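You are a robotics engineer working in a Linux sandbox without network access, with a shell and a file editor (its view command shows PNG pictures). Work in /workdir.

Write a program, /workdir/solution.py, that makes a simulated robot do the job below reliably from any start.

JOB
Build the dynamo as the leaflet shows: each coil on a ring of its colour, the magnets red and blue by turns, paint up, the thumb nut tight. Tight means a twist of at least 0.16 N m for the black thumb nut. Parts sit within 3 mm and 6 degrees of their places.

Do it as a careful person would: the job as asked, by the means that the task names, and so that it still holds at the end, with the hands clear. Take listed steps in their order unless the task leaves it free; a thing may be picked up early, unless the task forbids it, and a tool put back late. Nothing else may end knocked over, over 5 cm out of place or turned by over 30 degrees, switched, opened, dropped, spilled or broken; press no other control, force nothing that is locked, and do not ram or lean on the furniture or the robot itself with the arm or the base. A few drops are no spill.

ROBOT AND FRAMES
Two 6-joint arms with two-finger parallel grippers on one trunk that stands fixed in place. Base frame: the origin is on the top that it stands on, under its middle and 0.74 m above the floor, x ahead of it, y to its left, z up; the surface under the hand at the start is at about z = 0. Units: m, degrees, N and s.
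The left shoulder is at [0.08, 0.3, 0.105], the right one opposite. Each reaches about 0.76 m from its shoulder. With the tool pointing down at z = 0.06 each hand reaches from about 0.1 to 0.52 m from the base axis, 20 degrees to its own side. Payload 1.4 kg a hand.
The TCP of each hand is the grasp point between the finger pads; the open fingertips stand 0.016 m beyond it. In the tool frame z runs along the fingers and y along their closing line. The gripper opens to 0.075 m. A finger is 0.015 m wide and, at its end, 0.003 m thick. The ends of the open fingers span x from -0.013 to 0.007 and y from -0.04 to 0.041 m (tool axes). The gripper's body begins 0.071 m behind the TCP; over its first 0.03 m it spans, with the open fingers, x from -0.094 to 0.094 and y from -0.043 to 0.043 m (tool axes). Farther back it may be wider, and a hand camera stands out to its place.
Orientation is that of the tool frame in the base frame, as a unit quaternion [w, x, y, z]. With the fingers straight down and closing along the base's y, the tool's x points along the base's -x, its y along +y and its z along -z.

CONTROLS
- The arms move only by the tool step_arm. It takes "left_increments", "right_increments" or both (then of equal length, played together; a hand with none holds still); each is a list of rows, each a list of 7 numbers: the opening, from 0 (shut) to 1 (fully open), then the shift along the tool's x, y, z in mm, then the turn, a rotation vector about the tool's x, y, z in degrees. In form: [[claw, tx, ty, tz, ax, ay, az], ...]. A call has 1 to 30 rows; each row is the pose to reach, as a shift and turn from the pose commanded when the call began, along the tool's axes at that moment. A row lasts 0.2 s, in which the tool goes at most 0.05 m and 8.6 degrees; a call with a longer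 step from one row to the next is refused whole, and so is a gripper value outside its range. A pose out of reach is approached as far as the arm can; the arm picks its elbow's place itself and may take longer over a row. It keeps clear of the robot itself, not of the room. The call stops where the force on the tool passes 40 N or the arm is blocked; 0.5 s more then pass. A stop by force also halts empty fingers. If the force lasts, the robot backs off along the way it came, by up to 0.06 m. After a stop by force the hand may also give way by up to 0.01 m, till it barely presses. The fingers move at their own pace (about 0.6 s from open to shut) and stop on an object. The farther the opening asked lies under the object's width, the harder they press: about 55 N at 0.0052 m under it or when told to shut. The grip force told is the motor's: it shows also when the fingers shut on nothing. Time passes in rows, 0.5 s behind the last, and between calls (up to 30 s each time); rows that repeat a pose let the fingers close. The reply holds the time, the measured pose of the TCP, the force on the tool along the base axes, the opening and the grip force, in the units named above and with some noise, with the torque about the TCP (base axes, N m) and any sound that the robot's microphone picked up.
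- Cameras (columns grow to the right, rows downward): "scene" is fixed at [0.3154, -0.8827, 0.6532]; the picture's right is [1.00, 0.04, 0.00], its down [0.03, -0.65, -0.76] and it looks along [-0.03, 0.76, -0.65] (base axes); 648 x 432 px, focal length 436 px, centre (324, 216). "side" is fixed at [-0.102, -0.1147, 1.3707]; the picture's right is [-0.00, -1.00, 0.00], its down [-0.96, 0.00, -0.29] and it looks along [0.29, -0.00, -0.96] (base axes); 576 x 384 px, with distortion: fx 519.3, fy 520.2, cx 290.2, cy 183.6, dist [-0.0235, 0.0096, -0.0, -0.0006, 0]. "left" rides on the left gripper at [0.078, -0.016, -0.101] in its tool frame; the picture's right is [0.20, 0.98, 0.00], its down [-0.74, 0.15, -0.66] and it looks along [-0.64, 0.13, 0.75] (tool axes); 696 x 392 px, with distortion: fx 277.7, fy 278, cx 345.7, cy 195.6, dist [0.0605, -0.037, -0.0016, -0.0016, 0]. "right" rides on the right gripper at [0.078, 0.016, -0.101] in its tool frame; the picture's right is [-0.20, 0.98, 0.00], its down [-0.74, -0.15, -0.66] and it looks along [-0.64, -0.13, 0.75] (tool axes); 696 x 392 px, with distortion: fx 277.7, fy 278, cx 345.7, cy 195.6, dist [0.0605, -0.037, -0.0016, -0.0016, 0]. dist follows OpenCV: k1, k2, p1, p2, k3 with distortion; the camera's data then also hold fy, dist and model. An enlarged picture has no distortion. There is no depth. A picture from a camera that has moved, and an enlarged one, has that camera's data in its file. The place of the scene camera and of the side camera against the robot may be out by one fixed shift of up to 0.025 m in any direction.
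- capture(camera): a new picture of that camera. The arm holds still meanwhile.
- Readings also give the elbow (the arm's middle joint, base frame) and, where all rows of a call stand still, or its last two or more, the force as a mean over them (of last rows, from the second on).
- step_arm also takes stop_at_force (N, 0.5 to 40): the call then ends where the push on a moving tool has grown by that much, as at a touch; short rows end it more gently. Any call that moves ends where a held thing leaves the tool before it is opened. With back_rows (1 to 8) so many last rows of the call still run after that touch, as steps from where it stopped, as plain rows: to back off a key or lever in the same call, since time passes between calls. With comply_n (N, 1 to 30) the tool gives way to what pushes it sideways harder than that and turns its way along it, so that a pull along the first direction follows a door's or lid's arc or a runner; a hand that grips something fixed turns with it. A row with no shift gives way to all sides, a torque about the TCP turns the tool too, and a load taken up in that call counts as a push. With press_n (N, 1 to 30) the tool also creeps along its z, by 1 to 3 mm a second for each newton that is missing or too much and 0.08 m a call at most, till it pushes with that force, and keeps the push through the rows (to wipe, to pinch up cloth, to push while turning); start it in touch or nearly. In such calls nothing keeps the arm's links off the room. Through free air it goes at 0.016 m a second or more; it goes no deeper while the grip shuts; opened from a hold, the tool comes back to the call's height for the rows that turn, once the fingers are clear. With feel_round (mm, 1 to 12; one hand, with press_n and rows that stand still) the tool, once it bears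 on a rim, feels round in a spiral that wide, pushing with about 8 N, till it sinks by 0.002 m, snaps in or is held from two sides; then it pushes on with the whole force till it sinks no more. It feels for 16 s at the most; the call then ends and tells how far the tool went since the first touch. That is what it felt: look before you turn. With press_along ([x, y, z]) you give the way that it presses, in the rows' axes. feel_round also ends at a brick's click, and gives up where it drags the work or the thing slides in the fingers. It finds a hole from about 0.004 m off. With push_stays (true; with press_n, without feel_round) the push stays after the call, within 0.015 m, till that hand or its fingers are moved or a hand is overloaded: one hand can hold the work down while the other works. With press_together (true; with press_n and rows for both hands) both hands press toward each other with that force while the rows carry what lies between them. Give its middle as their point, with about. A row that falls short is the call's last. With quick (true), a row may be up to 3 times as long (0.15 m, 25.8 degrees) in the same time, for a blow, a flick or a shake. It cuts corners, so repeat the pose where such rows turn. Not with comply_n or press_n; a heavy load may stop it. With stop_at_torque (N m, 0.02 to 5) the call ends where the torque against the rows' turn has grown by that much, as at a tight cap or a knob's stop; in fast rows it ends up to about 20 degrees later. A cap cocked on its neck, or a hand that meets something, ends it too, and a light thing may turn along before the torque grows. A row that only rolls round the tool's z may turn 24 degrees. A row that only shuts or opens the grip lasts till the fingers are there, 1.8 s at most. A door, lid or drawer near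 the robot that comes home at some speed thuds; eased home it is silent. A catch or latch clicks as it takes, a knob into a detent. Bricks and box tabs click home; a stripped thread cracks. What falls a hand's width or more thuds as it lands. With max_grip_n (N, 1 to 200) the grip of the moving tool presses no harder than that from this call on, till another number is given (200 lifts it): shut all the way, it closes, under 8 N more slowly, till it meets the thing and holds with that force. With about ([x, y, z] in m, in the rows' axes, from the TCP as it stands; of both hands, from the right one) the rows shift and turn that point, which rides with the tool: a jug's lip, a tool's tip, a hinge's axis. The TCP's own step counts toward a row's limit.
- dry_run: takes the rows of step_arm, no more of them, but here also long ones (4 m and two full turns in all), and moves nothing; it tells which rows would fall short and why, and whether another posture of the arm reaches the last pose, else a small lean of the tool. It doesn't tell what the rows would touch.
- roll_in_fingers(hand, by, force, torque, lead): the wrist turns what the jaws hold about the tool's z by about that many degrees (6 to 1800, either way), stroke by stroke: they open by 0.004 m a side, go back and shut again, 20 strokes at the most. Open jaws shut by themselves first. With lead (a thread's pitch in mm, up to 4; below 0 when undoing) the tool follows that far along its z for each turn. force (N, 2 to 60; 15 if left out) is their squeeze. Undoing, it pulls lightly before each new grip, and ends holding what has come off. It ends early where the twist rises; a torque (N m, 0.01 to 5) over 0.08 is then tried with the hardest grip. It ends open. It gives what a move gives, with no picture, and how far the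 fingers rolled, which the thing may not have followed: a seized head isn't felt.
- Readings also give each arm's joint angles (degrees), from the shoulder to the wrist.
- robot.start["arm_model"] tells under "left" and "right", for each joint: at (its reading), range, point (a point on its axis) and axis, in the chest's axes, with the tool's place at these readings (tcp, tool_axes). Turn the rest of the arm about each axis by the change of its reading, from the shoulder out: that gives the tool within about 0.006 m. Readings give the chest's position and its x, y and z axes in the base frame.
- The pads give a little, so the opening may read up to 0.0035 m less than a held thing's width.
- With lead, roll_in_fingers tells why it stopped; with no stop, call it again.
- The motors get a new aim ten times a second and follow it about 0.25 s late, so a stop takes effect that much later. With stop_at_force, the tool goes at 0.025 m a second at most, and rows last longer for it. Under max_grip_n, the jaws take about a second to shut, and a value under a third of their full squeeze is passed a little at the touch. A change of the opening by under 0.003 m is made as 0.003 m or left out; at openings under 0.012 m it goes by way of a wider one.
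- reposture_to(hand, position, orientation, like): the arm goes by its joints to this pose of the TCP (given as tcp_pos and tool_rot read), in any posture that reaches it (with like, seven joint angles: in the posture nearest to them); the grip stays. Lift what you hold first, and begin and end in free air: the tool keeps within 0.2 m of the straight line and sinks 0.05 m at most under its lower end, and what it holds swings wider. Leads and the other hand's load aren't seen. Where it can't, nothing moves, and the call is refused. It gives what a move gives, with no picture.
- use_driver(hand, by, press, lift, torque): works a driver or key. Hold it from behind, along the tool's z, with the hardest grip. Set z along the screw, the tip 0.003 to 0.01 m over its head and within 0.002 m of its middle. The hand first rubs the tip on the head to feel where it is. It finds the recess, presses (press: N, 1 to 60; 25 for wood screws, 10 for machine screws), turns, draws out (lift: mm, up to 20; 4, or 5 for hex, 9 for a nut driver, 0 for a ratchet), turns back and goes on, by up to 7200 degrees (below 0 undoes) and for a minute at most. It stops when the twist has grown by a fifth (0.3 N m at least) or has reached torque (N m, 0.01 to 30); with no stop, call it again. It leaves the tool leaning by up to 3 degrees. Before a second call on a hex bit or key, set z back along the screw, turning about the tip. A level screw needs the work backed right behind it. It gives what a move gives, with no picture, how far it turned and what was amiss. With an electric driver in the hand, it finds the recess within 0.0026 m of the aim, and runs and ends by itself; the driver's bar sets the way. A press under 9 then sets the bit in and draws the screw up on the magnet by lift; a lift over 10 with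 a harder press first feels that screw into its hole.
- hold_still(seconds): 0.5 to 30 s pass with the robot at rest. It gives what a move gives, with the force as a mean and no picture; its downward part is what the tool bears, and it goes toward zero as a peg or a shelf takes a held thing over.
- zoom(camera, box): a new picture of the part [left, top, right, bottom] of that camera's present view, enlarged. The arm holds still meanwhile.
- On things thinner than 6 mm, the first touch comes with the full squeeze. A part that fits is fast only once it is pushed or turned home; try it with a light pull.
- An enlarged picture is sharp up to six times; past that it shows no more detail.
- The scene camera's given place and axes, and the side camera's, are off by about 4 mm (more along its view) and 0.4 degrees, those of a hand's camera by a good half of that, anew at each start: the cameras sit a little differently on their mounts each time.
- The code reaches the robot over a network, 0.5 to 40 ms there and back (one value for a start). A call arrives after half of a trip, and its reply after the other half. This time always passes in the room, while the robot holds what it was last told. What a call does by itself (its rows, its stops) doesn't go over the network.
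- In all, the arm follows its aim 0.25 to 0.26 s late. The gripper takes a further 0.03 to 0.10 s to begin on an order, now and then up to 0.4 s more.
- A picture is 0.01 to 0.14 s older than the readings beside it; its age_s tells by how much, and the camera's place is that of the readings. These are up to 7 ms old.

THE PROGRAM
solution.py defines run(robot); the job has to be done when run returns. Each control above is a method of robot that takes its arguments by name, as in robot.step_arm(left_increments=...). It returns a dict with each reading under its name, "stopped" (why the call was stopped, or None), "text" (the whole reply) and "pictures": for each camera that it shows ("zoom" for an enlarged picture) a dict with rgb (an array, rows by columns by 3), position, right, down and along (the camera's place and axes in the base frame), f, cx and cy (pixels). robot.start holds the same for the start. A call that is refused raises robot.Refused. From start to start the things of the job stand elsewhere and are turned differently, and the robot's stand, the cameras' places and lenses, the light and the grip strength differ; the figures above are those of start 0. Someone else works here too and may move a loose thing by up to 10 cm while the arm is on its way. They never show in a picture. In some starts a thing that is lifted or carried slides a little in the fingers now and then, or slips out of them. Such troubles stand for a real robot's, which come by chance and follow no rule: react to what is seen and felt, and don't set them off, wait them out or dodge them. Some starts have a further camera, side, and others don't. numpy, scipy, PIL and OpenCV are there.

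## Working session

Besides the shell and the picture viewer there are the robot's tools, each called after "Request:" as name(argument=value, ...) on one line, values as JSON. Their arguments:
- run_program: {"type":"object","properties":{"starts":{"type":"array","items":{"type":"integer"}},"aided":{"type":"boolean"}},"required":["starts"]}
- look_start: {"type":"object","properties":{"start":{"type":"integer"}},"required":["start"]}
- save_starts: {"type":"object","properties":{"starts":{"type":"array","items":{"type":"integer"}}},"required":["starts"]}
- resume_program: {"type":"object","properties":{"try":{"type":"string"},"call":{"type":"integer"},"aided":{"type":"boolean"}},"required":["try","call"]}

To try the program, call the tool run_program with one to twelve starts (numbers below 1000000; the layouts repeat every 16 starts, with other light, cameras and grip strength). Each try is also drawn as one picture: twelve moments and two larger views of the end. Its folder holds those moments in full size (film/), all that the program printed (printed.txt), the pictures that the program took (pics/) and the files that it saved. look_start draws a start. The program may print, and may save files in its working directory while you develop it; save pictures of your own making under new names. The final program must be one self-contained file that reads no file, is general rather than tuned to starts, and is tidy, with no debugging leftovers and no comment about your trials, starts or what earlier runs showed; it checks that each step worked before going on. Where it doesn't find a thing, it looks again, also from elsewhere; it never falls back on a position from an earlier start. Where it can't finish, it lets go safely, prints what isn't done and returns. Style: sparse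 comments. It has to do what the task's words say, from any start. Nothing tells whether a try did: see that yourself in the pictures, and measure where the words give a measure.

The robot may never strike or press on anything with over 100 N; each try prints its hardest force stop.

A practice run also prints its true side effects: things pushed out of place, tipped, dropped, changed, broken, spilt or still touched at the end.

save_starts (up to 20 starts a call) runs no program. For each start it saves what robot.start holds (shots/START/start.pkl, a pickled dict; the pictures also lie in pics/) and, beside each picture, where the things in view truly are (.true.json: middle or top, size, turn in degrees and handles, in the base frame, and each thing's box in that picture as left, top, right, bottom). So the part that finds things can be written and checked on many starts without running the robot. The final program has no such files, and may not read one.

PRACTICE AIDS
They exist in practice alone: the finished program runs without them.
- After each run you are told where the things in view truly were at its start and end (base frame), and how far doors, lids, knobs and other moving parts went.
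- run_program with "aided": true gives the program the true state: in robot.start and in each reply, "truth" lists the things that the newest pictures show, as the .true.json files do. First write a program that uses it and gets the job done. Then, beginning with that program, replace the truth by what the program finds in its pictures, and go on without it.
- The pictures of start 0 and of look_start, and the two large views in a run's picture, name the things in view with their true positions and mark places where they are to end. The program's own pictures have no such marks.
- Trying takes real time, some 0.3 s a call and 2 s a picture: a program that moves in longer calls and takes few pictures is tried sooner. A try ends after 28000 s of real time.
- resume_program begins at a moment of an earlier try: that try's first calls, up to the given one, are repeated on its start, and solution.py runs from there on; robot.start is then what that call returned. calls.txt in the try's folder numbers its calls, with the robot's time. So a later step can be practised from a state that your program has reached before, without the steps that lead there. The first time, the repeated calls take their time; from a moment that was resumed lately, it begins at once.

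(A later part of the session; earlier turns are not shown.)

```bash
cd /workdir && cat p3_arm.py p4_bench.py
```

```text
FLIP = np.diag([-1.0, 1.0, -1.0])
TIP, FULL_WIDTH = 16.0, 75.0
UPPER_ARM, FOREARM = 264.0, 252.2
Posture = namedtuple('Posture', 'points axes spare')


def pointing_down(yaw, lean=0.0):
    """Tool axes with the fingers down. The camera looks toward `yaw`; `lean` tips the fingers that way."""
    return about_z(yaw) @ turn([0, -np.radians(lean), 0]) @ FLIP


def finger_section(z):
    """The back edge and the thickness of a finger at this place along the tool."""
    return np.interp(z, (-56, 10, TIP), (-94, -10, -6)), np.interp(z, (-56, -8, TIP), (27, 7.2, 3))


def hand_hulls(width, behind=-94.0):
    """Convex pieces of the hand as its camera sees it, in the tool frame, cut off at x = `behind`."""
    hulls = []
    for side in (-1, 1):
        for levels in ((TIP, 10, -8), (-8, -62)):
            hulls.append([(x, side * (width / 2 + y), z) for z in levels
                          for x in (7, max(finger_section(z)[0], behind)) for y in (0, finger_section(z)[1])])
    half = max(width / 2 + 30, 50)
    hulls.append([(x, y, z) for x in (12, -94) for y in (-half, half) for z in (-60, -100)])
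    return [np.array(hull, float) for hull in hulls]


@lru_cache(None)
def hand_points(width):
    """Points all over the fingers, the gripper's body, its camera and the wrist, in the tool frame."""
    points = []
    for z in np.linspace(TIP, -56, 13):
        back, thick = finger_section(z)
        for x in np.linspace(7, back, 2 + int((7 - back) / 12)):
            points += [(x, side * (width / 2 + thick), z) for side in (-1, 1)]
        points += [(x, side * width / 2, z) for x in (7, back) for side in (-1, 1)]
    half = max(width / 2 + 27, 45)
    points += [(x, y, -62) for x in np.linspace(-94, 12, 8) for y in np.linspace(-half, half, 9)]
    points += [(x, y, -75) for x in np.linspace(25, 100, 6) for y in np.linspace(-42, 42, 6)]
    rings = [polar(45, np.arange(0, 360, 30), z) - (43, 0, 0) for z in (-130, -200, -270)]
    return np.vstack([points] + rings)


class Arm:
    """One arm. `tool` is where the hand truly is: the reading, corrected by the joints' offsets."""

    def __init__(self, robot, name):
        self.robot, self.name = robot, name
        start = robot.start
        self.base = (np.array(start['chest position']) + start['arm_model'][name]['point'][0] * np.array([1, 1, 0]))
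        self.base *= 1000
        self.offsets = np.zeros(6)
        self.note(start)
        self.opening = FULL_WIDTH
        self.wide = View(start['pictures'][name])
        self.mount = inverse(self.reading) @ self.wide.pose
        self.wood = None
        self.tips_found = False
        self.load, self.load_width = None, 0.0
        self.home = self.pose_at((-12 if name == 'right' else 0, 235, 150, 0, 0, 0))
        self.parked = False

    def note(self, reply):
        w, x, y, z = reply[self.name + '_tool_rot']
        self.reading = frame(np.array(reply[self.name + '_tcp_pos']) * 1000,
                             Rotation.from_quat([x, y, z, w]).as_matrix())
        self.width = reply[self.name + '_grip_width'] * 1000
        self.force = np.array(reply[self.name + '_ft_force'])
        self.stopped = reply['stopped']

    def posture(self, pose):
        """The joints' axes at a pose of the tool, and the degrees left to the nearest joint limit."""
        cross = apply(pose, (-43.5, 0, -166.6))
        heading = bearing_of(cross - self.base)
        out, side, along = polar(1, heading), polar(1, heading + 90), pose[:3, 2]
        link = along - (along @ side) * side
        link /= np.linalg.norm(link)
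        shoulder, wrist = self.base + 20 * out, cross - 74 * link
        span = np.linalg.norm(wrist - shoulder)

        def pitch(vector):
            return np.degrees(np.arctan2(vector @ out, vector[2]))

        spread = (UPPER_ARM ** 2 + span ** 2 - FOREARM ** 2) / (2 * UPPER_ARM * span)
        upper = pitch(wrist - shoulder) - np.degrees(np.arccos(np.clip(spread, -1, 1)))
        elbow = shoulder + turn(side * np.radians(upper)) @ UP * UPPER_ARM
        fore = pitch(wrist - elbow) + 13.8
        rock = np.cross(side, link)
        spare = min(88 - abs(wrap(pitch(link) - fore)), 175 - fore + upper, fore - upper - 35,
                    118 - angle(rock, pose[:3, 0]))
        return Posture(np.array([self.base, shoulder, elbow, wrist, cross, cross]),
                       np.array([UP, side, side, side, rock, along]), spare)

    def bent(self, pose, offsets):
        points, axes, _ = self.posture(pose)
        for point, axis, offset in zip(points[::-1], axes[::-1], offsets[::-1]):
            twist = turn(axis * offset)
            pose = frame(point - twist @ point, twist) @ pose
        return pose

    @property
    def tool(self):
        return self.bent(self.reading, self.offsets)

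    pose = tool

    def spare(self, pose):
        return self.posture(self.bent(pose, -self.offsets)).spare

    def within_reach(self, pose):
        """The pose, leaned outward as far as the wrist needs."""
        side = polar(1, bearing_of(pose[:3, 3] - self.base) + 90)
        for lean in range(0, 40, 2):
            leaned = frame(pose[:3, 3], turn(-side * np.radians(lean)) @ pose[:3, :3])
            if self.spare(leaned) > 2:
                return leaned
        return pose

    def stance(self, pose):
        """A pose as bearing, radius and height about the base, then roll and tilt."""
        axes = pose[:3, :3] @ FLIP
        tilt = between(UP, axes[:, 2])
        yaw = bearing_of((tilt.T @ axes)[:, 0])
        heading = bearing_of(pose[:3, 3] - self.base)
        return np.array([heading, apart(pose[:3, 3], self.base), pose[2, 3], wrap(yaw - heading),
                         *(about_z(-heading) @ turn_of(tilt))[:2]])

    def pose_at(self, stance):
        heading, radius, z, roll, *tilt = stance
        place = polar(radius, heading, z) + self.base * (1, 1, 0)
        return frame(place, about_z(heading) @ turn([*tilt, 0]) @ pointing_down(roll))

    def rows(self, poses):
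        back = inverse(self.reading)
        steps = [back @ self.bent(pose, -self.offsets) for pose in poses]
        return [[self.opening / FULL_WIDTH, *step[:3, 3].tolist(), *np.degrees(turn_of(step)).tolist()]
                for step in steps]

    def send(self, rows, **options):
        try:
            self.note(self.robot.step_arm(**{self.name + '_increments': rows}, **options))
        except self.robot.Refused as reason:
            raise Trouble(f'a move of the {self.name} arm was refused ({reason})') from None

    def stay(self, count=1, **options):
        self.send([[self.opening / FULL_WIDTH, 0, 0, 0, 0, 0, 0]] * count, **options)

    def follow(self, corners, pace=40.0, **options):
        """Goes smoothly along a chain of poses, at most `pace` mm a row."""
        corners = [self.tool] + list(corners)
        steps = [inverse(a) @ b for a, b in zip(corners, corners[1:])]
        lengths = [max(np.linalg.norm(step[:3, 3]) / pace, np.degrees(np.linalg.norm(turn_of(step))) / 7.5, 1e-6)
                   for step in steps]
        marks = np.append(0, np.cumsum(lengths))
        count = int(np.ceil(marks[-1] + min(marks[-1], 2)))
        speeds = np.minimum(np.minimum(np.arange(count) + 1, count - np.arange(count)), 3.0)
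        while marks[-1] * speeds.max() / speeds.sum() > 1:
            speeds = np.insert(speeds, len(speeds) // 2, speeds.max())
        poses = []
        for mark in np.cumsum(speeds) / speeds.sum() * marks[-1]:
            k = min(np.searchsorted(marks, mark) - 1, len(steps) - 1)
            share = (mark - marks[k]) / lengths[k]
            poses.append(corners[k] @ frame(steps[k][:3, 3] * share, turn(turn_of(steps[k]) * share)))
        for chunk in np.array_split(poses, 1 + (len(poses) - 1) // 23):
            self.send(self.rows(chunk), **options)
            if self.stopped:
                break

    def settle(self, goal):
        for _ in range(2):
            miss = goal[:3, 3] - self.tool[:3, 3]
            if np.linalg.norm(miss) < 1.2:
                break
            self.follow([frame(0.75 * miss) @ self.tool], 15.0)

    def creep(self, goal):
        """A fine move that always ends from above and from one side, to take up the joints' play and friction."""
        back = polar(4, bearing_of(goal[:3, 3] - self.base) - 90, 6)
        step = inverse(self.tool) @ goal
        if np.linalg.norm(step[:3, 3]) > 15 or np.linalg.norm(turn_of(step)) > np.radians(5):
            self.follow([raised(self.tool, 4), frame(back) @ goal], 10.0)
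        self.send(self.rows([frame(back * share) @ goal for share in (0.6, 1, 0.8, 0.55, 0.3, 0.13, 0)]))
        self.check_hold()
        if self.stopped or self.force[2] > 14:
            raise Trouble(f'something is in the way of the {self.name} hand')

    def twist(self, centre, roll, step=7.5, **options):
        """Rolls the upright hand about a point."""
        start = self.stance(self.tool)[3]
        rolls = np.linspace(start, roll, int(abs(roll - start) / step) + 2)[1:]
        self.send(self.rows([self.upright(centre, each) for each in rolls]), **options)

    def upright(self, place, roll):
        return frame(place, pointing_down(bearing_of(place - self.base) + roll))

    def roll_range(self, place):
        rolls = [roll for roll in range(-80, 81, 5) if self.spare(self.upright(place, roll)) > 2.5]
        if len(rolls) < 5:
            raise Trouble(f'the {self.name} wrist has no room to turn')
        return rolls[0], rolls[-1]

    def grip(self, opening, force=None):
        self.opening = min(opening, FULL_WIDTH)
        self.stay(**({} if force is None else {'max_grip_n': force}))

    def take(self, part):
        part.put(part.pose, self)
        part.local[1, 3] = 0
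        self.load, self.load_width = part, self.width

    def holds(self):
        return self.width > self.load_width - 4

    def check_hold(self):
        if self.load is not None and (not self.holds() or 'left the tool' in (self.stopped or '')):
            raise Trouble(f'the {self.load.kind} slipped out of the fingers')

    def aim(self, view):
        """Sets the view's camera from the present calibration; gives the change."""
        before, tool = view.pose, self.bent(view.reading, self.offsets)
        view.pose = tool @ self.mount
        return view.pose @ inverse(before)

    def look(self, points=None):
        """A picture of the hand camera: all of it, or enlarged round the points."""
        if points is None:
            view = View(self.robot.capture(camera=self.name)['pictures'][self.name], self.wood)
        else:
            self.wide.pose = self.tool @ self.mount
            size = self.wide.size
            pixels = np.clip(self.wide.project(np.asarray(points, float)), 0, size)
            low, high = pixels.min(0), pixels.max(0)
            half = size * np.clip(((high - low) / size).max(), 0.19, 1.0) / 2
            middle = np.clip((low + high) / 2, half, size - half)
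            box = np.rint([*(middle - half), *(middle + half)]).astype(int).tolist()
            view = View(self.robot.zoom(camera=self.name, box=box)['pictures']['zoom'], self.wood)
        view.reading, view.width = self.reading, self.width
        self.aim(view)
        self.mask_hand(view)
        return view

    def mask_hand(self, view, behind=-94.0):
        tool = view.pose @ inverse(self.mount)
        view.blind[:] = 0
        for hull in hand_hulls(view.width, behind):
            view.cover(apply(tool, hull))
        grow = 1 + 2 * int(np.ceil(0.6 * view.scale_at(tool[:3, 3])))
        view.blind = cv2.dilate(view.blind, np.ones((grow, grow), np.uint8))

    def find_fingertips(self):
        """Corrects the camera's place on the hand by the outline of the open fingers."""
        if self.tips_found:
            return
        points, ways = [], []
        for side in (-1, 1):
            for z in np.linspace(13, -5, 10):
                points.append((7, side * (self.width / 2 + finger_section(z)[1]), z))
                ways.append((0, side, 0))
            points += [(7, side * (self.width / 2 + y), TIP) for y in (1.5, 2.0)] * 2
            ways += [(0, 0, 1)] * 4
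        points, ways = np.array(points), np.array(ways)
        view = self.look(apply(self.tool, [(7, y, z) for y in (-52, 52) for z in (-12, 30)]))
        view.pose = self.mount.copy()
        line = np.arange(-8.0, 8.1)
        shifts = np.stack(np.meshgrid(line, line, line[::2]), -1).reshape(-1, 3) @ view.pose[:3, :3].T
        inner, outer = (np.log(view.colours(view.project(points + side * ways - shifts[:, None])).sum(-1) + 20)
                        for side in (-1, 1))
        view.pose[:3, 3] += shifts[np.clip(outer - inner, -0.3, 0.3).sum(1).argmax()]
        steps = np.arange(-1.5, 1.5, 0.05)
        normals = np.cross(points - view.eye, np.where(ways[:, 2:] > 0, (0, 1, 0), ways * 0.175 - (0, 0, 1)))
        normals /= np.linalg.norm(normals, axis=1, keepdims=True)
        for _ in range(3):
            light = view.colours(view.project(points[:, None] + steps[None, :, None] * ways[:, None])).sum(-1)
            rise = np.gradient(gaussian_filter1d(light, 3), axis=1)
            misses, shift = -steps[rise.argmax(1)] * (ways * normals).sum(1), np.zeros(3)
            for _ in range(6):
                weight = (rise.max(1) > 2.5) / (1 + ((misses - normals @ shift) / 0.3) ** 2)
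                shift = np.linalg.solve(normals.T @ (normals * weight[:, None]) + 0.002 * np.eye(3),
                                        normals.T @ (misses * weight))
            view.pose[:3, 3] += shift
        if min(weight[:14].mean(), weight[14:].mean()) > 0.7 and weight[ways[:, 2] > 0].mean() > 0.3:
            self.mount, self.tips_found = view.pose, True
STOCK = {'yellow': 2, 'green': 2, 'white': 2, 'sleeve': 1, 'bearing': 2, 'rotor': 1, 'red': 2, 'blue': 2, 'nut': 1}
COILS, MAGNETS = ('yellow', 'green', 'white'), ('red', 'blue')
REVERSIBLE = COILS + ('sleeve', 'bearing')
HUES = {'yellow': (0.03, 1.25), 'green': (-1.4, 0.3), 'white': (-0.22, -0.37), 'red': (1.2, -0.27),
        'blue': (-1.0, -1.07), 'orange': (0.6, 0.48)}
SEED_TONES = {'sleeve': 'brass', 'bearing': 'dark', 'nut': 'dark', 'rotor': 'orange'}
MAP_X, MAP_Y = np.arange(340.0, 800, 8), np.arange(-720.0, 720, 8)
LEAFLET_WIDTH, LEAFLET_DEPTH, LEAFLET_SLOPE = 420.0, 190.0, 1.4
ROBOT_ZONE = 205.0


class Part:
    """A thing on the table, or one that rides `on` a hand or on another part."""

    def __init__(self, kind, pose, doubt=0.0):
        self.kind, self.shape, self.doubt = kind, SHAPES[kind], doubt
        self.local, self.on = pose, None

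    @property
    def pose(self):
        return self.local if self.on is None else self.on.pose @ self.local

    @property
    def place(self):
        return self.pose[:3, 3]

    @property
    def middle(self):
        return apply(self.pose, UP * (17 if self.kind == 'rotor' else self.shape.height / 2))

    def put(self, pose, on=None):
        self.local, self.on = pose if on is None else inverse(on.pose) @ pose, on

    def solids(self, seen_from=np.eye(4)):
        """The part as upright cylinders, in the frame `seen_from`."""
        pose = inverse(seen_from) @ self.pose
        result = []
        for x, y, radius, foot, top in [(0, 0, self.shape.radius, 0, self.shape.height), *self.shape.solids]:
            x, y, z = apply(pose, (x, y, 0))
            result.append(Solid(x, y, radius, z + foot, z + top))
        return result

    def outline(self, margin=0.0):
        angles = np.arange(0, 360, 15)
        rings = [polar(self.shape.radius + margin, angles, z) for z in (0, self.shape.height)]
        return apply(self.pose, np.vstack(rings))


def level(pose, z=None):
    """The same place and heading, but upright."""
    place = pose[:3, 3] if z is None else (*pose[:2, 3], z)
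    return frame(place, about_z(bearing_of(pose[:3, 0])))


def patches(view, tone, z, smallest, largest):
    """The middles of the patches of a tone whose radius on the level z lies between the limits."""
    mask = (view.mask(tone) & (view.blind == 0)).astype(np.uint8)
    middles = []
    for contour in cv2.findContours(mask, cv2.RETR_LIST, cv2.CHAIN_APPROX_NONE)[0]:
        if len(contour) > 12 and cv2.contourArea(contour, True) < 0:
            hull = view.on_level(cv2.convexHull(contour)[:, 0], z)
            (x, y), radius = cv2.minEnclosingCircle(hull[:, :2].astype(np.float32))
            if smallest < radius < largest and apart((x, y), view.eye) < 2.0 * (view.eye[2] - z):
                middles.append(np.array([x, y, z]))
    return middles


def spot_stator(view):
    """Finds the stator from pairs of opposite rings, even with a camera that is degrees out."""
    shape = SHAPES['stator']
    rings = [ring for colour in COILS for ring in patches(view, colour, PLATE_TOP, 13, 30)]
    guesses = []
    for a, b in combinations(rings, 2):
        scale = apart(a, b) / 108
        if 0.8 < scale < 1.25:
            middle = view.eye + ((a + b) / 2 - view.eye) / scale - PLATE_TOP * UP
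            guesses.append(best_shift(view, shape.probes[:2], frame(middle, about_z(bearing_of(a - b))), 3, 1.5))
    guesses = sorted(guesses, key=lambda guess: -guess[1])[:3]
    fits = [fit(view, shape, pose, (6, 4, 2.5, 1.5, 0.6, 0.5), (10, 5)) for pose, score in guesses if score > 0.2]
    fits = [found for found in fits if found.quality > 0.75 and found.count > 80]
    return max(fits, key=lambda found: found.quality) if fits else None


def spot_parts(view, kind):
    """All parts of a kind that the view shows standing on the table."""
    shape = SHAPES[kind]
    top = shape.height
    found = []
    for middle in patches(view, SEED_TONES.get(kind, kind), top, 0.55 * shape.radius, 1.3 * shape.radius + 12):
        pose, score = best_shift(view, shape.probes, frame(middle - top * UP), 13.5, 1.5)
        if score < 0.3:
            continue
        fitted = find(view, kind, pose, 4, (4, 2) if kind == 'rotor' else (3, 0.5))
        place = view.on_level(view.project(fitted.pose[:3, 3] + top * UP), top) - top * UP
        scale = view.scale_at(place)
        if fitted.quality > (0.55 if scale < 2 else 0.72) and fitted.count > 12:
            part = Part(kind, frame(place, level(fitted.pose)[:3, :3]), 1 / (scale * score * fitted.quality))
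            if part.doubt < 1.7 and view.lookup(view.project(part.outline()))[2].mean() > 0.7 and on_wood(view, part):
                found.append(part)
    return found


def looks_like(view, kind, pose):
    """Whether a coil or a magnet at this pose shows its colour on top, however dim the light is there."""
    if kind not in COILS + MAGNETS:
        return True
    top = polar(11, np.arange(0, 360, 15), SHAPES[kind].height)
    rows, cols, shown = view.lookup(view.project(apply(pose, top)))
    a, b, _ = np.median(view.tones[rows, cols][shown], 0) - view.wood if shown.any() else (0, 0, 0)
    return min(HUES, key=lambda name: apart(HUES[name], (a, b))) == kind


def on_wood(view, part, share=0.5):
    """Whether bare table shows round the part, as it does not round a printed one."""
    ring = polar(part.shape.radius + 9, np.arange(0, 360, 10)) + part.place
    rows, cols, shown = view.lookup(view.project(ring[~hidden(ring, view.eye, part.solids(), 2)]))
    return shown.sum() > 5 and view.mask('wood')[rows, cols][shown].mean() > share


class Calibration:
    """A Kalman filter over the joint offsets of both arms and the stator's x, y and heading."""

    def __init__(self, arms):
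        self.arms = arms
        self.stator = None
        self.spread = np.diag(np.append(np.radians([1.5, 1.5, 1.5, 3, 3, 3] * 2), [500, 500, 2]) ** 2)

    def stator_pose(self):
        return frame((*self.stator[:2], 0), about_z(np.degrees(self.stator[2])))

    def release_stator(self, mm, degrees):
        self.spread[12:, 12:] += np.diag([mm, mm, np.radians(degrees)]) ** 2

    def update(self, arm, view, pose, noise):
        """Takes in a sighting of the stator's foot, or of what says as much; gives its new pose.

        `noise` is for x, y, z, the two tilts and the heading; infinite where the sighting tells nothing.
        """
        own = slice(6 * self.arms.index(arm), 6 * self.arms.index(arm) + 6)
        self.spread[own, own] += np.eye(6) * np.radians(0.06) ** 2
        if self.stator is None:
            self.stator = np.array([*pose[:2, 3], np.radians(wrap(bearing_of(pose[:3, 0]), 60))])
        used = np.isfinite(noise)
        before = state = np.concatenate([each.offsets for each in self.arms] + [self.stator])
        for _ in range(3):
            points, axes, _ = arm.posture(view.pose @ inverse(arm.mount))
            tilt = turn_of(between(UP, pose[:3, 2]))
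            heading = wrap(bearing_of(pose[:3, 0]) - np.degrees(self.stator[2]), 60)
            miss = np.array([*(pose[:2, 3] - self.stator[:2]), pose[2, 3], *tilt[:2], np.radians(heading)])[used]
            slope = np.zeros((6, 15))
            slope[:, own] = np.hstack([np.cross(axes, pose[:3, 3] - points), axes]).T
            slope[[0, 1, 5], [12, 13, 14]] = -1
            slope = slope[used]
            gain = self.spread @ slope.T @ np.linalg.inv(slope @ self.spread @ slope.T + np.diag(np.array(noise)[used]) ** 2)
            state = before - gain @ (miss - slope @ (state - before))
            self.arms[0].offsets, self.arms[1].offsets, self.stator = state[:6], state[6:12], state[12:]
            pose = arm.aim(view) @ pose
        self.spread -= gain @ slope @ self.spread
        return pose


class Bench:
    """What is known to stand on the table, and how much room it leaves."""

    def __init__(self, arms):
        self.arms = arms
        self.parts = []
        self.stator = None
        self.last_seen = {}
        self.front = np.full(len(MAP_Y), 2000.0)

    def loose(self, *kinds):
        return [part for part in self.parts if part.on is None and part.kind in (kinds or STOCK)]

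    def add(self, kind, pose, on):
        self.parts.append(Part(kind, pose))
        self.parts[-1].put(pose, on)
        return self.parts[-1]

    def lose(self, part):
        self.last_seen[part.kind] = part.middle
        self.parts.remove(part)

    def missing(self):
        return [kind for kind, count in STOCK.items() if sum(part.kind == kind for part in self.parts) < count]

    def take_in(self, views):
        """Adds the loose parts that the views show, and moves those that are seen elsewhere."""
        seen = [part for view in views for kind in STOCK for part in spot_parts(view, kind)
                if self.in_work_area(part.place)]
        kept = []
        for part in sorted(seen, key=lambda part: part.doubt):
            if all(apart(part.place, other.place) > part.shape.radius + other.shape.radius for other in kept):
                kept.append(part)
        for kind, count in STOCK.items():
            fresh = [part for part in kept if part.kind == kind]
            stale = self.loose(kind)
            for old in list(stale):
                same = [part for part in fresh if apart(part.place, old.place) < old.shape.radius + 15]
                if same:
                    old.put(same[0].pose)
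                    fresh.remove(same[0])
                    stale.remove(old)
            for old in stale:
                if any(self.bare(view, old.place) for view in views):
                    self.lose(old)
            self.parts += fresh[:count - sum(part.kind == kind for part in self.parts)]

    def strangers(self, view, kind):
        """Places on the table where the view shows the kind's tone, but no part is known."""
        shape = SHAPES[kind]
        places = []
        for place in patches(view, SEED_TONES.get(kind, kind), shape.height, 0.4 * shape.radius, 1.3 * shape.radius + 15):
            known = [(part.place, part.shape.radius + 12) for part in self.parts] + [(each, 30) for each in places]
            if (self.in_work_area(place) and all(apart(place, other) > size for other, size in known)
                    and on_wood(view, Part(kind, frame(place * (1, 1, 0))), 0.3)):
                places.append(place)
        return sorted(places, key=lambda place: apart(place, view.eye))[:4]

    def in_work_area(self, place):
        return (place[0] > -30 and -680 < place[1] < 640 and apart(place, self.stator.place) > 90
                and min(self.behind_front(place + (0, y, 0), 0) for y in (-25, 0, 25)) < 10)

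    @staticmethod
    def bare(view, place):
        rows, cols, shown = view.lookup(view.project(polar(9, np.arange(0, 360, 30), 5) + place))
        return shown.all() and view.mask('wood')[rows, cols].all() and view.mask('-brass')[rows, cols].all()

    def map_leaflet(self, views):
        """Finds for each y how far ahead the table is free: up to a leaflet, or to the wall behind it."""
        cells = np.stack([*np.meshgrid(MAP_X, MAP_Y), np.zeros((len(MAP_Y), len(MAP_X)))], -1)
        free, paper = np.zeros((2, *cells.shape[:2]), np.uint8)
        for view in views:
            rows, cols, shown = view.lookup(view.project(cells))
            shown &= np.linalg.norm(cells - view.eye, axis=-1) < 2.2 * view.eye[2]
            free |= cv2.morphologyEx((shown & view.mask('wood')[rows, cols]).astype(np.uint8), cv2.MORPH_OPEN,
                                     np.ones((3, 3)))
            paper |= shown & view.mask('paper')[rows, cols]
        paper[np.linalg.norm(cells - self.stator.place, axis=-1) < 90] = 0
        paper = cv2.morphologyEx(paper & (1 - free), cv2.MORPH_CLOSE, np.ones((3, 3)))
        sheets = cv2.morphologyEx(paper, cv2.MORPH_OPEN, np.ones((11, 2)))
        self.front = np.where(sheets.any(1), MAP_X[sheets.argmax(1)] - 4, 2000.0)
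        # Print and shadows hide some of the leaflet, so its whole width is laid where it fits best.
        fits = cv2.boxFilter(paper - 2.0 * free, -1, (12, round(LEAFLET_WIDTH / 8)), anchor=(0, -1),
                             borderType=cv2.BORDER_CONSTANT)
        best = fits.max(0)
        peaks = np.flatnonzero((best > max(0.5 * best.max(), 0.2)) & (best >= np.append(best[1:], 0) - 0.01))
        if len(peaks):
            edge, middles = MAP_X[peaks[0]] - 4, MAP_Y[fits[:, peaks[0]] > best[peaks[0]] - 0.03]
            beside = abs(MAP_Y - np.clip(MAP_Y, middles[0], middles[-1])) > LEAFLET_WIDTH / 2
            self.front = np.minimum(self.front, edge + LEAFLET_DEPTH * beside)

    def behind_front(self, points, margin):
        front = minimum_filter1d(self.front, 1 + 2 * round(margin / 8))
        return points[..., 0] + margin - np.interp(points[..., 1], MAP_Y, front)

    def posts(self, arm, without=()):
        """The things and the parked arm as upright cylinders: x, y, radius, foot, top."""
        posts = []
        for other in self.arms:
            if other is not arm:
                wrist = apply(other.home, (-43, 0, -100))
                posts += [(*(other.base + (wrist - other.base) * share)[:2], 55, 0, 500) for share in (0, 0.3, 0.6)]
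                posts += [(*apply(other.home, (x, 0, -80))[:2], 65, 0, 500) for x in (-50, 0, 50)]
        for part in self.parts + [self.stator] * (self.stator is not None):
            if part not in without and not isinstance(part.on, Arm):
                posts += part.solids()
        return np.array(posts, float)

    def headroom(self, points, margin, posts, floor=0.0):
        """How far the points could sink before they come within `margin` of something below."""
        near = np.hypot(points[:, :1] - posts[:, 0], points[:, 1:2] - posts[:, 1]) < posts[:, 2] + margin
        behind = self.behind_front(points, 2 * margin + 8)
        ground = np.maximum((near * posts[:, 4]).max(1), np.clip(behind * LEAFLET_SLOPE, floor, 290))
        return (points[:, 2] - ground).min()

    def beyond_robot(self, place):
        """The place, moved ahead till a hand there is well clear of the mast and the arms' bases."""
        x, y, z = place
        for post_x, post_y, _ in [(0, 0, 0)] + [arm.base for arm in self.arms]:
            x = max(x, post_x + np.sqrt(max(ROBOT_ZONE ** 2 - (y - post_y) ** 2, 0)))
        return np.array([x, y, z])

    def free_spots(self, part, arms):
        """Places on the table with room for the part, the handiest for these arms first."""
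        posts = self.posts(arms[0], [part])
        spots = grid(480, 15) + (480, 0, 0)
        room = (np.hypot(spots[:, :1] - posts[:, 0], spots[:, 1:2] - posts[:, 1]) - posts[:, 2]).min(1)
        room = np.minimum(room, -self.behind_front(spots, 40)) - part.shape.radius
        strain = sum(np.maximum(abs(np.linalg.norm((spots - arm.base)[:, :2], axis=1) - 320) - 80, 0) for arm in arms)
        costs = strain + 6 * np.maximum(45 - room, 0) + 0.1 * np.linalg.norm(spots - part.place, axis=1)
        costs += np.maximum(190 - spots[:, 0], 0)
        costs[(room < 15) | (spots[:, 0] < 110 + part.shape.radius)] = np.inf
        return spots[np.argsort(costs)[:min(40, np.isfinite(costs).sum())]]

    def solids_round(self, part, pose):
        others = [other for other in self.parts + [self.stator] if other is not part
                  and not isinstance(other.on, Arm) and apart(other.place, pose[:3, 3]) < 200]
        return [solid for other in others for solid in other.solids(pose)]
```

```bash
cd /workdir && cat p5_move.py p6_look.py
```

```text
# How high above a part's foot the fingertips take it, how wide it is there, how the hand may lean
# when it mounts the part, and the opening with which the fingertips can press on the part's top.
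Hold = namedtuple('Hold', 'bite width leans straddle')
HOLDS = {'sleeve': Hold(9, 18, (0, 8, 16), 13), 'bearing': Hold(2.8, 30, (0, 8), 19),
         'rotor': Hold(11, 42, (0, 8, 16), 33), 'nut': Hold(4.5, 32, (0,), 19),
         **dict.fromkeys(COILS, Hold(4, 36, (0, 8, 16), 24)), **dict.fromkeys(MAGNETS, Hold(8.5, 25, (0, 8), 13))}
LEANS, ROLLS, SIDEWAYS = range(-32, 39, 7), range(-110, 111, 10), (-90, -80, 80, 90)


def pinching(arm, point, roll, lean):
    axes = pointing_down(bearing_of(point - arm.base) + roll, lean)
    return frame(point - 11 * axes[:, 2], axes)


def tip_depth(lean):
    return 5 * np.cos(np.radians(lean)) + 7 * abs(np.sin(np.radians(lean)))


def landing_cost(part, tilt):
    """Let go at this tilt, a part falls upright, on its side or upside down: ever more work is left."""
    tilt = abs(wrap(tilt, 180 if part.kind in REVERSIBLE else 360))
    beyond = min(tilt, 180 - tilt) - np.degrees(np.arctan2(part.shape.radius, part.shape.height / 2))
    rest = 90 if beyond > 0 else 180 * round(tilt / 180)
    return rest / 6 + abs(tilt - rest) / 6 + max(18 - abs(beyond), 0) / 2


def carrying(part, tool, goal):
    """The pose of the tool, turned as little as can be from `tool`, that brings the held part to the goal."""
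    axes = between(tool[:3, :3] @ part.local[:3, 2], goal[:3, 2]) @ tool[:3, :3]
    return frame(goal[:3, 3] - axes @ part.local[:3, 3], axes)


class Mover:
    """Plans grasps and takes the hands about, one at a time, while the other arm is parked."""

    def __init__(self, robot, bench):
        self.robot, self.bench, self.arms = robot, bench, bench.arms
        self.caution = 0.0

    def travel(self, arm, goal):
        for other in self.arms:
            if other is not arm:
                self.park(other)
        arm.parked = False
        self.move(arm, goal)

    def park(self, arm):
        if not arm.parked:
            self.move(arm, arm.home)
            arm.parked = True

    def way_out(self, arm, stance):
        place = self.bench.beyond_robot(arm.pose_at(stance)[:3, 3])
        return np.array([bearing_of(place - arm.base), apart(place, arm.base), *stance[2:]])

    def routes(self, arm, first, last):
        """Chains of stances from the first to the last: the straight one, then detours."""
        def leg(a, b, timing=1.0, bulge=0.0):
            span = abs(b - a)
            shares = np.linspace(0, 1, int(max(span[0] / 2, span[1] / 14, span[3] / 5)) + 2)
            stances = a + (b - a) * shares[:, None]
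            stances[:, 3] = a[3] + (b - a)[3] * (shares ** timing if timing > 0 else 1 - (1 - shares) ** -timing)
            stances[:, 1] += bulge * np.sin(np.pi * shares)
            return stances

        if (abs(last - first)[[0, 1, 3]] < (6, 35, 25)).all():
            yield leg(first, last)
            return
        out, back = self.way_out(arm, first), self.way_out(arm, last)
        for timing, bulge in ((1, 0), (3, 0), (-3, 0), (1, -70), (1, 70)):
            middle = [self.way_out(arm, stance) for stance in leg(out, back, timing, bulge)]
            yield np.vstack([leg(first, out), middle, leg(back, last)])

    def move(self, arm, goal):
        """Goes to a pose, no higher than the things on the way need."""
        goal = arm.within_reach(goal)
        first, last = arm.stance(arm.tool), arm.stance(goal)
        points = np.vstack([hand_points(round(width)) for width in (arm.width, max(arm.opening, arm.width))])
        if arm.load is not None:
            rings = [arm.load.outline(-inset) for inset in range(0, int(arm.load.shape.radius), 14)]
            points = np.vstack([points, apply(inverse(arm.tool), np.vstack(rings))])
        posts = self.bench.posts(arm)
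        floor = 19.0 if apart(goal[:3, 3], arm.tool[:3, 3]) > 40 else 0.0
        options = []
        for stances in self.routes(arm, first, last):
            rooms = np.array([self.bench.headroom(apply(arm.pose_at(stance), points), 10, posts, floor)
                              for stance in stances])
            heights = stances[:, 2] + np.maximum(11 + min(self.caution, 24) - rooms, 0)
            options.append((heights.max() + 15 * len(options), stances, heights))
            if heights.max() < max(first[2], last[2], 125) + 1:
                break
        _, stances, heights = min(options, key=lambda option: option[0])
        way = np.append(0, np.cumsum(np.linalg.norm(np.diff(stances[:, [0, 1, 3]] * (6, 1, 1), axis=0), axis=1)))
        stances[:, 2] = (np.minimum(heights, 190) - 0.7 * abs(way[:, None] - way)).max(1)
        arm.follow([arm.within_reach(arm.pose_at(stance)) for stance in stances] + [goal])
        arm.check_hold()
        miss = arm.tool[:3, 3] - goal[:3, 3]
        if arm.stopped or np.linalg.norm(miss) > 20:
            if not arm.stopped:
                arm.follow([frame(miss) @ arm.tool], 20.0)
            self.caution += 8
            raise Trouble(f'the {arm.name} arm did not get through')

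    def grasp_cost(self, arm, pose, part, rise, posts):
        """How tight it is for the joints and among the other things; infinite if it cannot be done."""
        spare = min(arm.spare(pose), arm.spare(raised(pose, rise)))
        if spare > 2.5:
            points = apply(raised(pose, 5), hand_points(HOLDS[part.kind].width + 12))
            for margin, cost in ((14, 0), (9, 1.5), (5, 4), (2, 10)):
                if self.bench.headroom(points, margin, posts) > 0:
                    return cost + max(7 - spare, 0) / 2
        return np.inf

    def best_grasp(self, arm, foot, part, lean, rise=20.0, near_roll=0.0, rolls=ROLLS):
        """The best way round for the hand to hold the part upright at `foot`, as cost and pose."""
        posts = self.bench.posts(arm, [part])
        options = []
        for roll in rolls:
            pose = pinching(arm, foot + UP * (HOLDS[part.kind].bite + tip_depth(lean)), roll, lean)
            options.append((self.grasp_cost(arm, pose, part, rise, posts) + (abs(roll) + abs(roll - near_roll)) / 120, pose))
        for cost, pose in sorted(options, key=lambda option: option[0]):
            if cost < np.inf and self.clear_of_robot(arm, pose):
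                return cost, pose
        return np.inf, None

    def turnovers(self, part):
        """Ways to take a fallen part and tip it by leaning the hand: cost, arm, grasp and last lean."""
        axis, middle = part.pose[:3, 2], part.middle
        options = []
        for arm in self.arms:
            posts = self.bench.posts(arm, [part])
            heading = bearing_of(middle - arm.base)
            rolls = [wrap(bearing_of(axis) + side - heading) for side in (0, 180, -12, 168, 12, 192)]
            for roll in ROLLS if abs(axis[2]) > 0.95 else rolls:
                pitch = np.degrees(np.arctan2(axis @ polar(1, heading + roll), axis[2]))
                skew = abs(axis @ polar(1, heading + roll + 90))
                for lean in LEANS:
                    grasp = pinching(arm, np.append(middle[:2], max(middle[2], tip_depth(lean) + 1.5)), roll, lean)
                    cost = self.grasp_cost(arm, grasp, part, 30, posts) + 15 * skew
                    options += [(cost + landing_cost(part, pitch + lean - last) + (abs(lean) + abs(last)) / 15,
                                 arm, grasp, last) for last in LEANS if cost < np.inf]
        return sorted(options, key=lambda option: option[0])

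    def clear_of_robot(self, arm, pose):
        """Asks the robot whether its own body is in the way of a pose near it, with some play."""
        over = arm.stance(raised(pose, 45))
        out = self.way_out(arm, over)
        if abs(out - over).max() < 1e-6:
            return True
        other = next(other for other in self.arms if other is not arm)
        back = frame(pose[:3, 3] - self.bench.beyond_robot(pose[:3, 3]))
        back[:3, 3] *= 4 / np.linalg.norm(back[:3, 3])
        poses = [arm.tool, arm.pose_at((arm.stance(arm.tool) + out) / 2)]
        poses += [arm.pose_at(stance) for stance in np.linspace(out, over, 3)] + [pose, back @ pose]
        reply = self.robot.dry_run(**{arm.name + '_increments': arm.rows(poses),
                                      other.name + '_increments': other.rows([other.home] * len(poses))})
        return 'fall short' not in reply['text']
STATOR_NOISE = (0.5, 0.5, 0.5, 0.003, 0.003, 0.003)
ROTOR_NOISE = (1.0, 1.0, 0.7, 0.025, 0.025, np.inf)
HEIGHT_NOISE = (np.inf, np.inf, 0.8, np.inf, np.inf, np.inf)


class Looker(Mover):
    """Finds things with the hand cameras, and calibrates the arms on what it sees."""

    def __init__(self, robot):
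        self.right, self.left = arms = [Arm(robot, 'right'), Arm(robot, 'left')]
        super().__init__(robot, Bench(arms))
        self.calibration = Calibration(arms)
        self.ring_votes = np.zeros((len(PEGS), len(COILS)))

    @property
    def stator(self):
        return self.bench.stator

    @property
    def builder(self):
        return min(self.arms, key=lambda arm: apart(arm.base, self.stator.place))

    def lookouts(self, arm, radius=290, shift=0, roll=90):
        """Poses from which the arm's camera covers its half of the table. None goes near the left wall."""
        for heading in np.array((-35, -8, 19, 46) if arm is self.right else (-58, -31, -4, 23)) + shift:
            pose = arm.pose_at((heading, radius, 150, roll, 0, 0))
            if pose[1, 3] < (160 if self.stator is None else max(self.stator.place[1] + 340, 160)):
                yield frame(self.bench.beyond_robot(pose[:3, 3]), pose[:3, :3])

    def survey(self):
        views = []
        for arm in self.arms:
            for pose in self.lookouts(arm):
                arm.opening = 14.0 if arm.tips_found else FULL_WIDTH
                self.travel(arm, pose)
                arm.find_fingertips()
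                view = arm.look()
                views.append((arm, view))
                found = spot_stator(view)
                if found:
                    self.note_stator(arm, view, found.pose)
            arm.wood = np.median([view.wood for each, view in views if each is arm], 0)
            if self.stator is None:
                raise GiveUp('the stator was not found')
            for roll in (45, -45):
                self.look_over(arm, self.stator.place, roll)
                view = arm.look(self.stator.outline(25))
                found = spot_stator(view)
                if found:
                    self.note_stator(arm, view, found.pose)
                    self.read_rings(view)
            views.append((arm, arm.look()))
        for arm, view in views:
            arm.aim(view)
        views = [view for _, view in views]
        self.bench.map_leaflet(views)
        self.bench.take_in(views)

    def look_over(self, arm, place, roll=0.0):
        """Takes the hand high, to where its camera has a clear view of the place."""
        heading = bearing_of(place - arm.base)
        spot = place - polar(15, heading + roll)
        spot = arm.base + polar(np.clip(apart(spot, arm.base), 230, 350), bearing_of(spot - arm.base))
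        spot = self.bench.beyond_robot(spot)
        if apart(spot, place) > 60:
            roll = roll / 3
        arm.opening = FULL_WIDTH if arm.load is None else 0.0
        self.travel(arm, arm.upright(np.array([*spot[:2], 135]), roll))

    def nearer_arm(self, place):
        return min(self.arms, key=lambda arm: apart(arm.base, place) + 60 * arm.parked)

    def glance(self, arm, kind):
        """Looks round, and closer at what may be a part of this kind; gives the view and those places."""
        view = arm.look()
        places = self.bench.strangers(view, kind)
        rim = polar(SHAPES[kind].radius + 25, np.arange(0, 360, 45))
        self.bench.take_in([view] + [arm.look(rim + place) for place in places])
        return view, places

    def search(self, kind):
        """Looks for a part whose place is not known: round where it was last, then all over the table."""
        near = self.bench.last_seen.get(kind)
        if near is not None:
            arm = self.nearer_arm(near)
            for roll in (0, 60, -60):
                self.look_over(arm, near, roll)
                self.glance(arm, kind)
                if kind not in self.bench.missing():
                    return True
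        for radius, shift, roll in ((290, -14, -90), (290, 0, 90), (360, -22, -90), (360, -8, 90), (240, 8, 90)):
            for arm in sorted(self.arms, key=lambda arm: arm.parked):
                for pose in self.lookouts(arm, radius, shift, roll):
                    arm.opening = 14.0
                    self.travel(arm, pose)
                    self.glance(arm, kind)
                    if kind not in self.bench.missing():
                        return True
        return False

    def note_stator(self, arm, view, pose):
        pose = self.calibration.update(arm, view, pose, STATOR_NOISE)
        if self.stator is None:
            self.bench.stator = Part('stator', np.eye(4))
        self.stator.put(self.calibration.stator_pose())
        slip = wrap(bearing_of(self.stator.pose[:3, 0]) - bearing_of(pose[:3, 0]))
        return pose @ frame(axes=about_z(60 * round(slip / 60)))

    def read_rings(self, view):
        self.ring_votes += [[likeness(view, [[Probe(colour, 18.4, PLATE_TOP, ALL, x, y)]], self.stator.pose,
                                      np.zeros((1, 3)))[0] for colour in COILS] for x, y, _ in PEGS]

    def fit_wheel(self, arm, wheel, span, covering):
        held = arm.load
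        view = arm.look(np.vstack([wheel.outline(span)] + ([] if held is None else [held.outline()])))
        if held is not None:
            arm.mask_hand(view, 0.0)
            found = fit(view, held.shape, held.pose, (1, 0.6, 0.5), (1, 1))
            if found.quality < 0.7 or np.linalg.norm((found.pose - held.pose)[:2, 3]) > 0.7:
                self.look_in_hand(arm)
            arm.mask_hand(view)
            view.cover(held.outline(1))
        solids = self.bench.solids_round(wheel, wheel.pose)
        solids += [solid for part in covering for solid in part.solids(wheel.pose)]
        found = fit(view, wheel.shape, wheel.pose, (4, 2.5, 1.5, 0.6, 0.5), (3, 1.5), solids)
        for search, within in ((locate_wheel, span), (locate, 7)):
            if found.quality < 0.88:
                found = better(found, search(view, wheel.shape, wheel.pose, within, (3, 1.5), solids))
        # The rotor has play on the shaft and tips toward its heavier side.
        for axis in polar(np.radians(2.5), np.arange(0, 360, 60)):
            if found.quality < 0.8 and wheel is not self.stator:
                tipped = frame(wheel.place, turn(axis) @ level(wheel.pose)[:3, :3])
                found = better(found, locate(view, wheel.shape, tipped, 4, (3, 1.5), solids))
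        return view, found

    def sight(self, arm, wheel, covering=()):
        """Where the stator or the mounted rotor is, as this hand sees it now. Checks the held part too."""
        for span in (7, 110):
            view, found = self.fit_wheel(arm, wheel, span, covering)
            if found.quality > 0.7 and found.count > 50:
                break
        else:
            raise Trouble(f'the {wheel.kind} is not where it was')
        if np.linalg.norm((found.pose - wheel.pose)[:2, 3]) > 8:
            self.calibration.release_stator(50, 20)
        if wheel is self.stator:
            return self.note_stator(arm, view, found.pose)
        drop = frame(-wheel.local[2, 3] * UP)
        pose = self.calibration.update(arm, view, found.pose @ drop, ROTOR_NOISE) @ inverse(drop)
        self.stator.put(self.calibration.stator_pose())
        wheel.put(frame(wheel.place, pose[:3, :3]), wheel.on)
        return pose

    def seat_pose(self, arm, kind, seat, filled=False):
        """The seat as this hand sees it. The rotor hides its own seat, so that one is reckoned."""
        pose = seat.on.pose @ frame(seat.place)
        if kind == 'rotor':
            return pose
        return self.sight(arm, seat.on, [Part(kind, pose)] * filled) @ frame(seat.place)

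    def close_look(self, arm, part):
        """Finds exactly where a loose part stands."""
        view = arm.look(part.outline(14))
        found = find(view, part.kind, part.pose, 16, (4, 1.0), self.bench.solids_round(part, part.pose))
        if found.quality < 0.72 or not looks_like(view, part.kind, found.pose):
            self.bench.lose(part)
            raise Trouble(f'the {part.kind} is not where it was')
        part.put(level(self.calibration.update(arm, view, found.pose, HEIGHT_NOISE)))

    def look_in_hand(self, arm):
        part = arm.load
        view = arm.look(part.outline(8))
        if part.kind != 'rotor':
            arm.mask_hand(view, 0.0)
        found = Fit(part.pose)
        for tilt in (0, 12, -12, 24, -24):
            guess = arm.tool @ frame(axes=turn([0, np.radians(tilt), 0])) @ part.local
            found = better(found, find(view, part.kind, guess, 8, (2, 3)))
            if found.quality > 0.8:
                break
        if found.quality < 0.65:
            raise Trouble(f'the {part.kind} has shifted in the fingers')
        part.put(found.pose, arm)

    def see_in_seat(self, arm, kind, seat):
        """The pose of a part of this kind relative to the seat, or None if there is none near it."""
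        target = self.seat_pose(arm, kind, seat, True)
        sample = Part(kind, target)
        view = arm.look(sample.outline(8))
        if kind in MAGNETS + ('nut',):
            height = height_over(view, *(('dark', 15.5) if kind == 'nut' else (kind, 12.5)), target)
            return None if height is None else frame(UP * height)
        solids = self.bench.solids_round(sample, target)
        found = Fit(target)
        for height in (0, 6):
            found = better(found, find(view, kind, raised(target, height), 4, (4, 5), solids))
            if found.quality > 0.85:
                break
        if found.quality > 0.65 and looks_like(view, kind, found.pose):
            return inverse(target) @ found.pose
        return None
```

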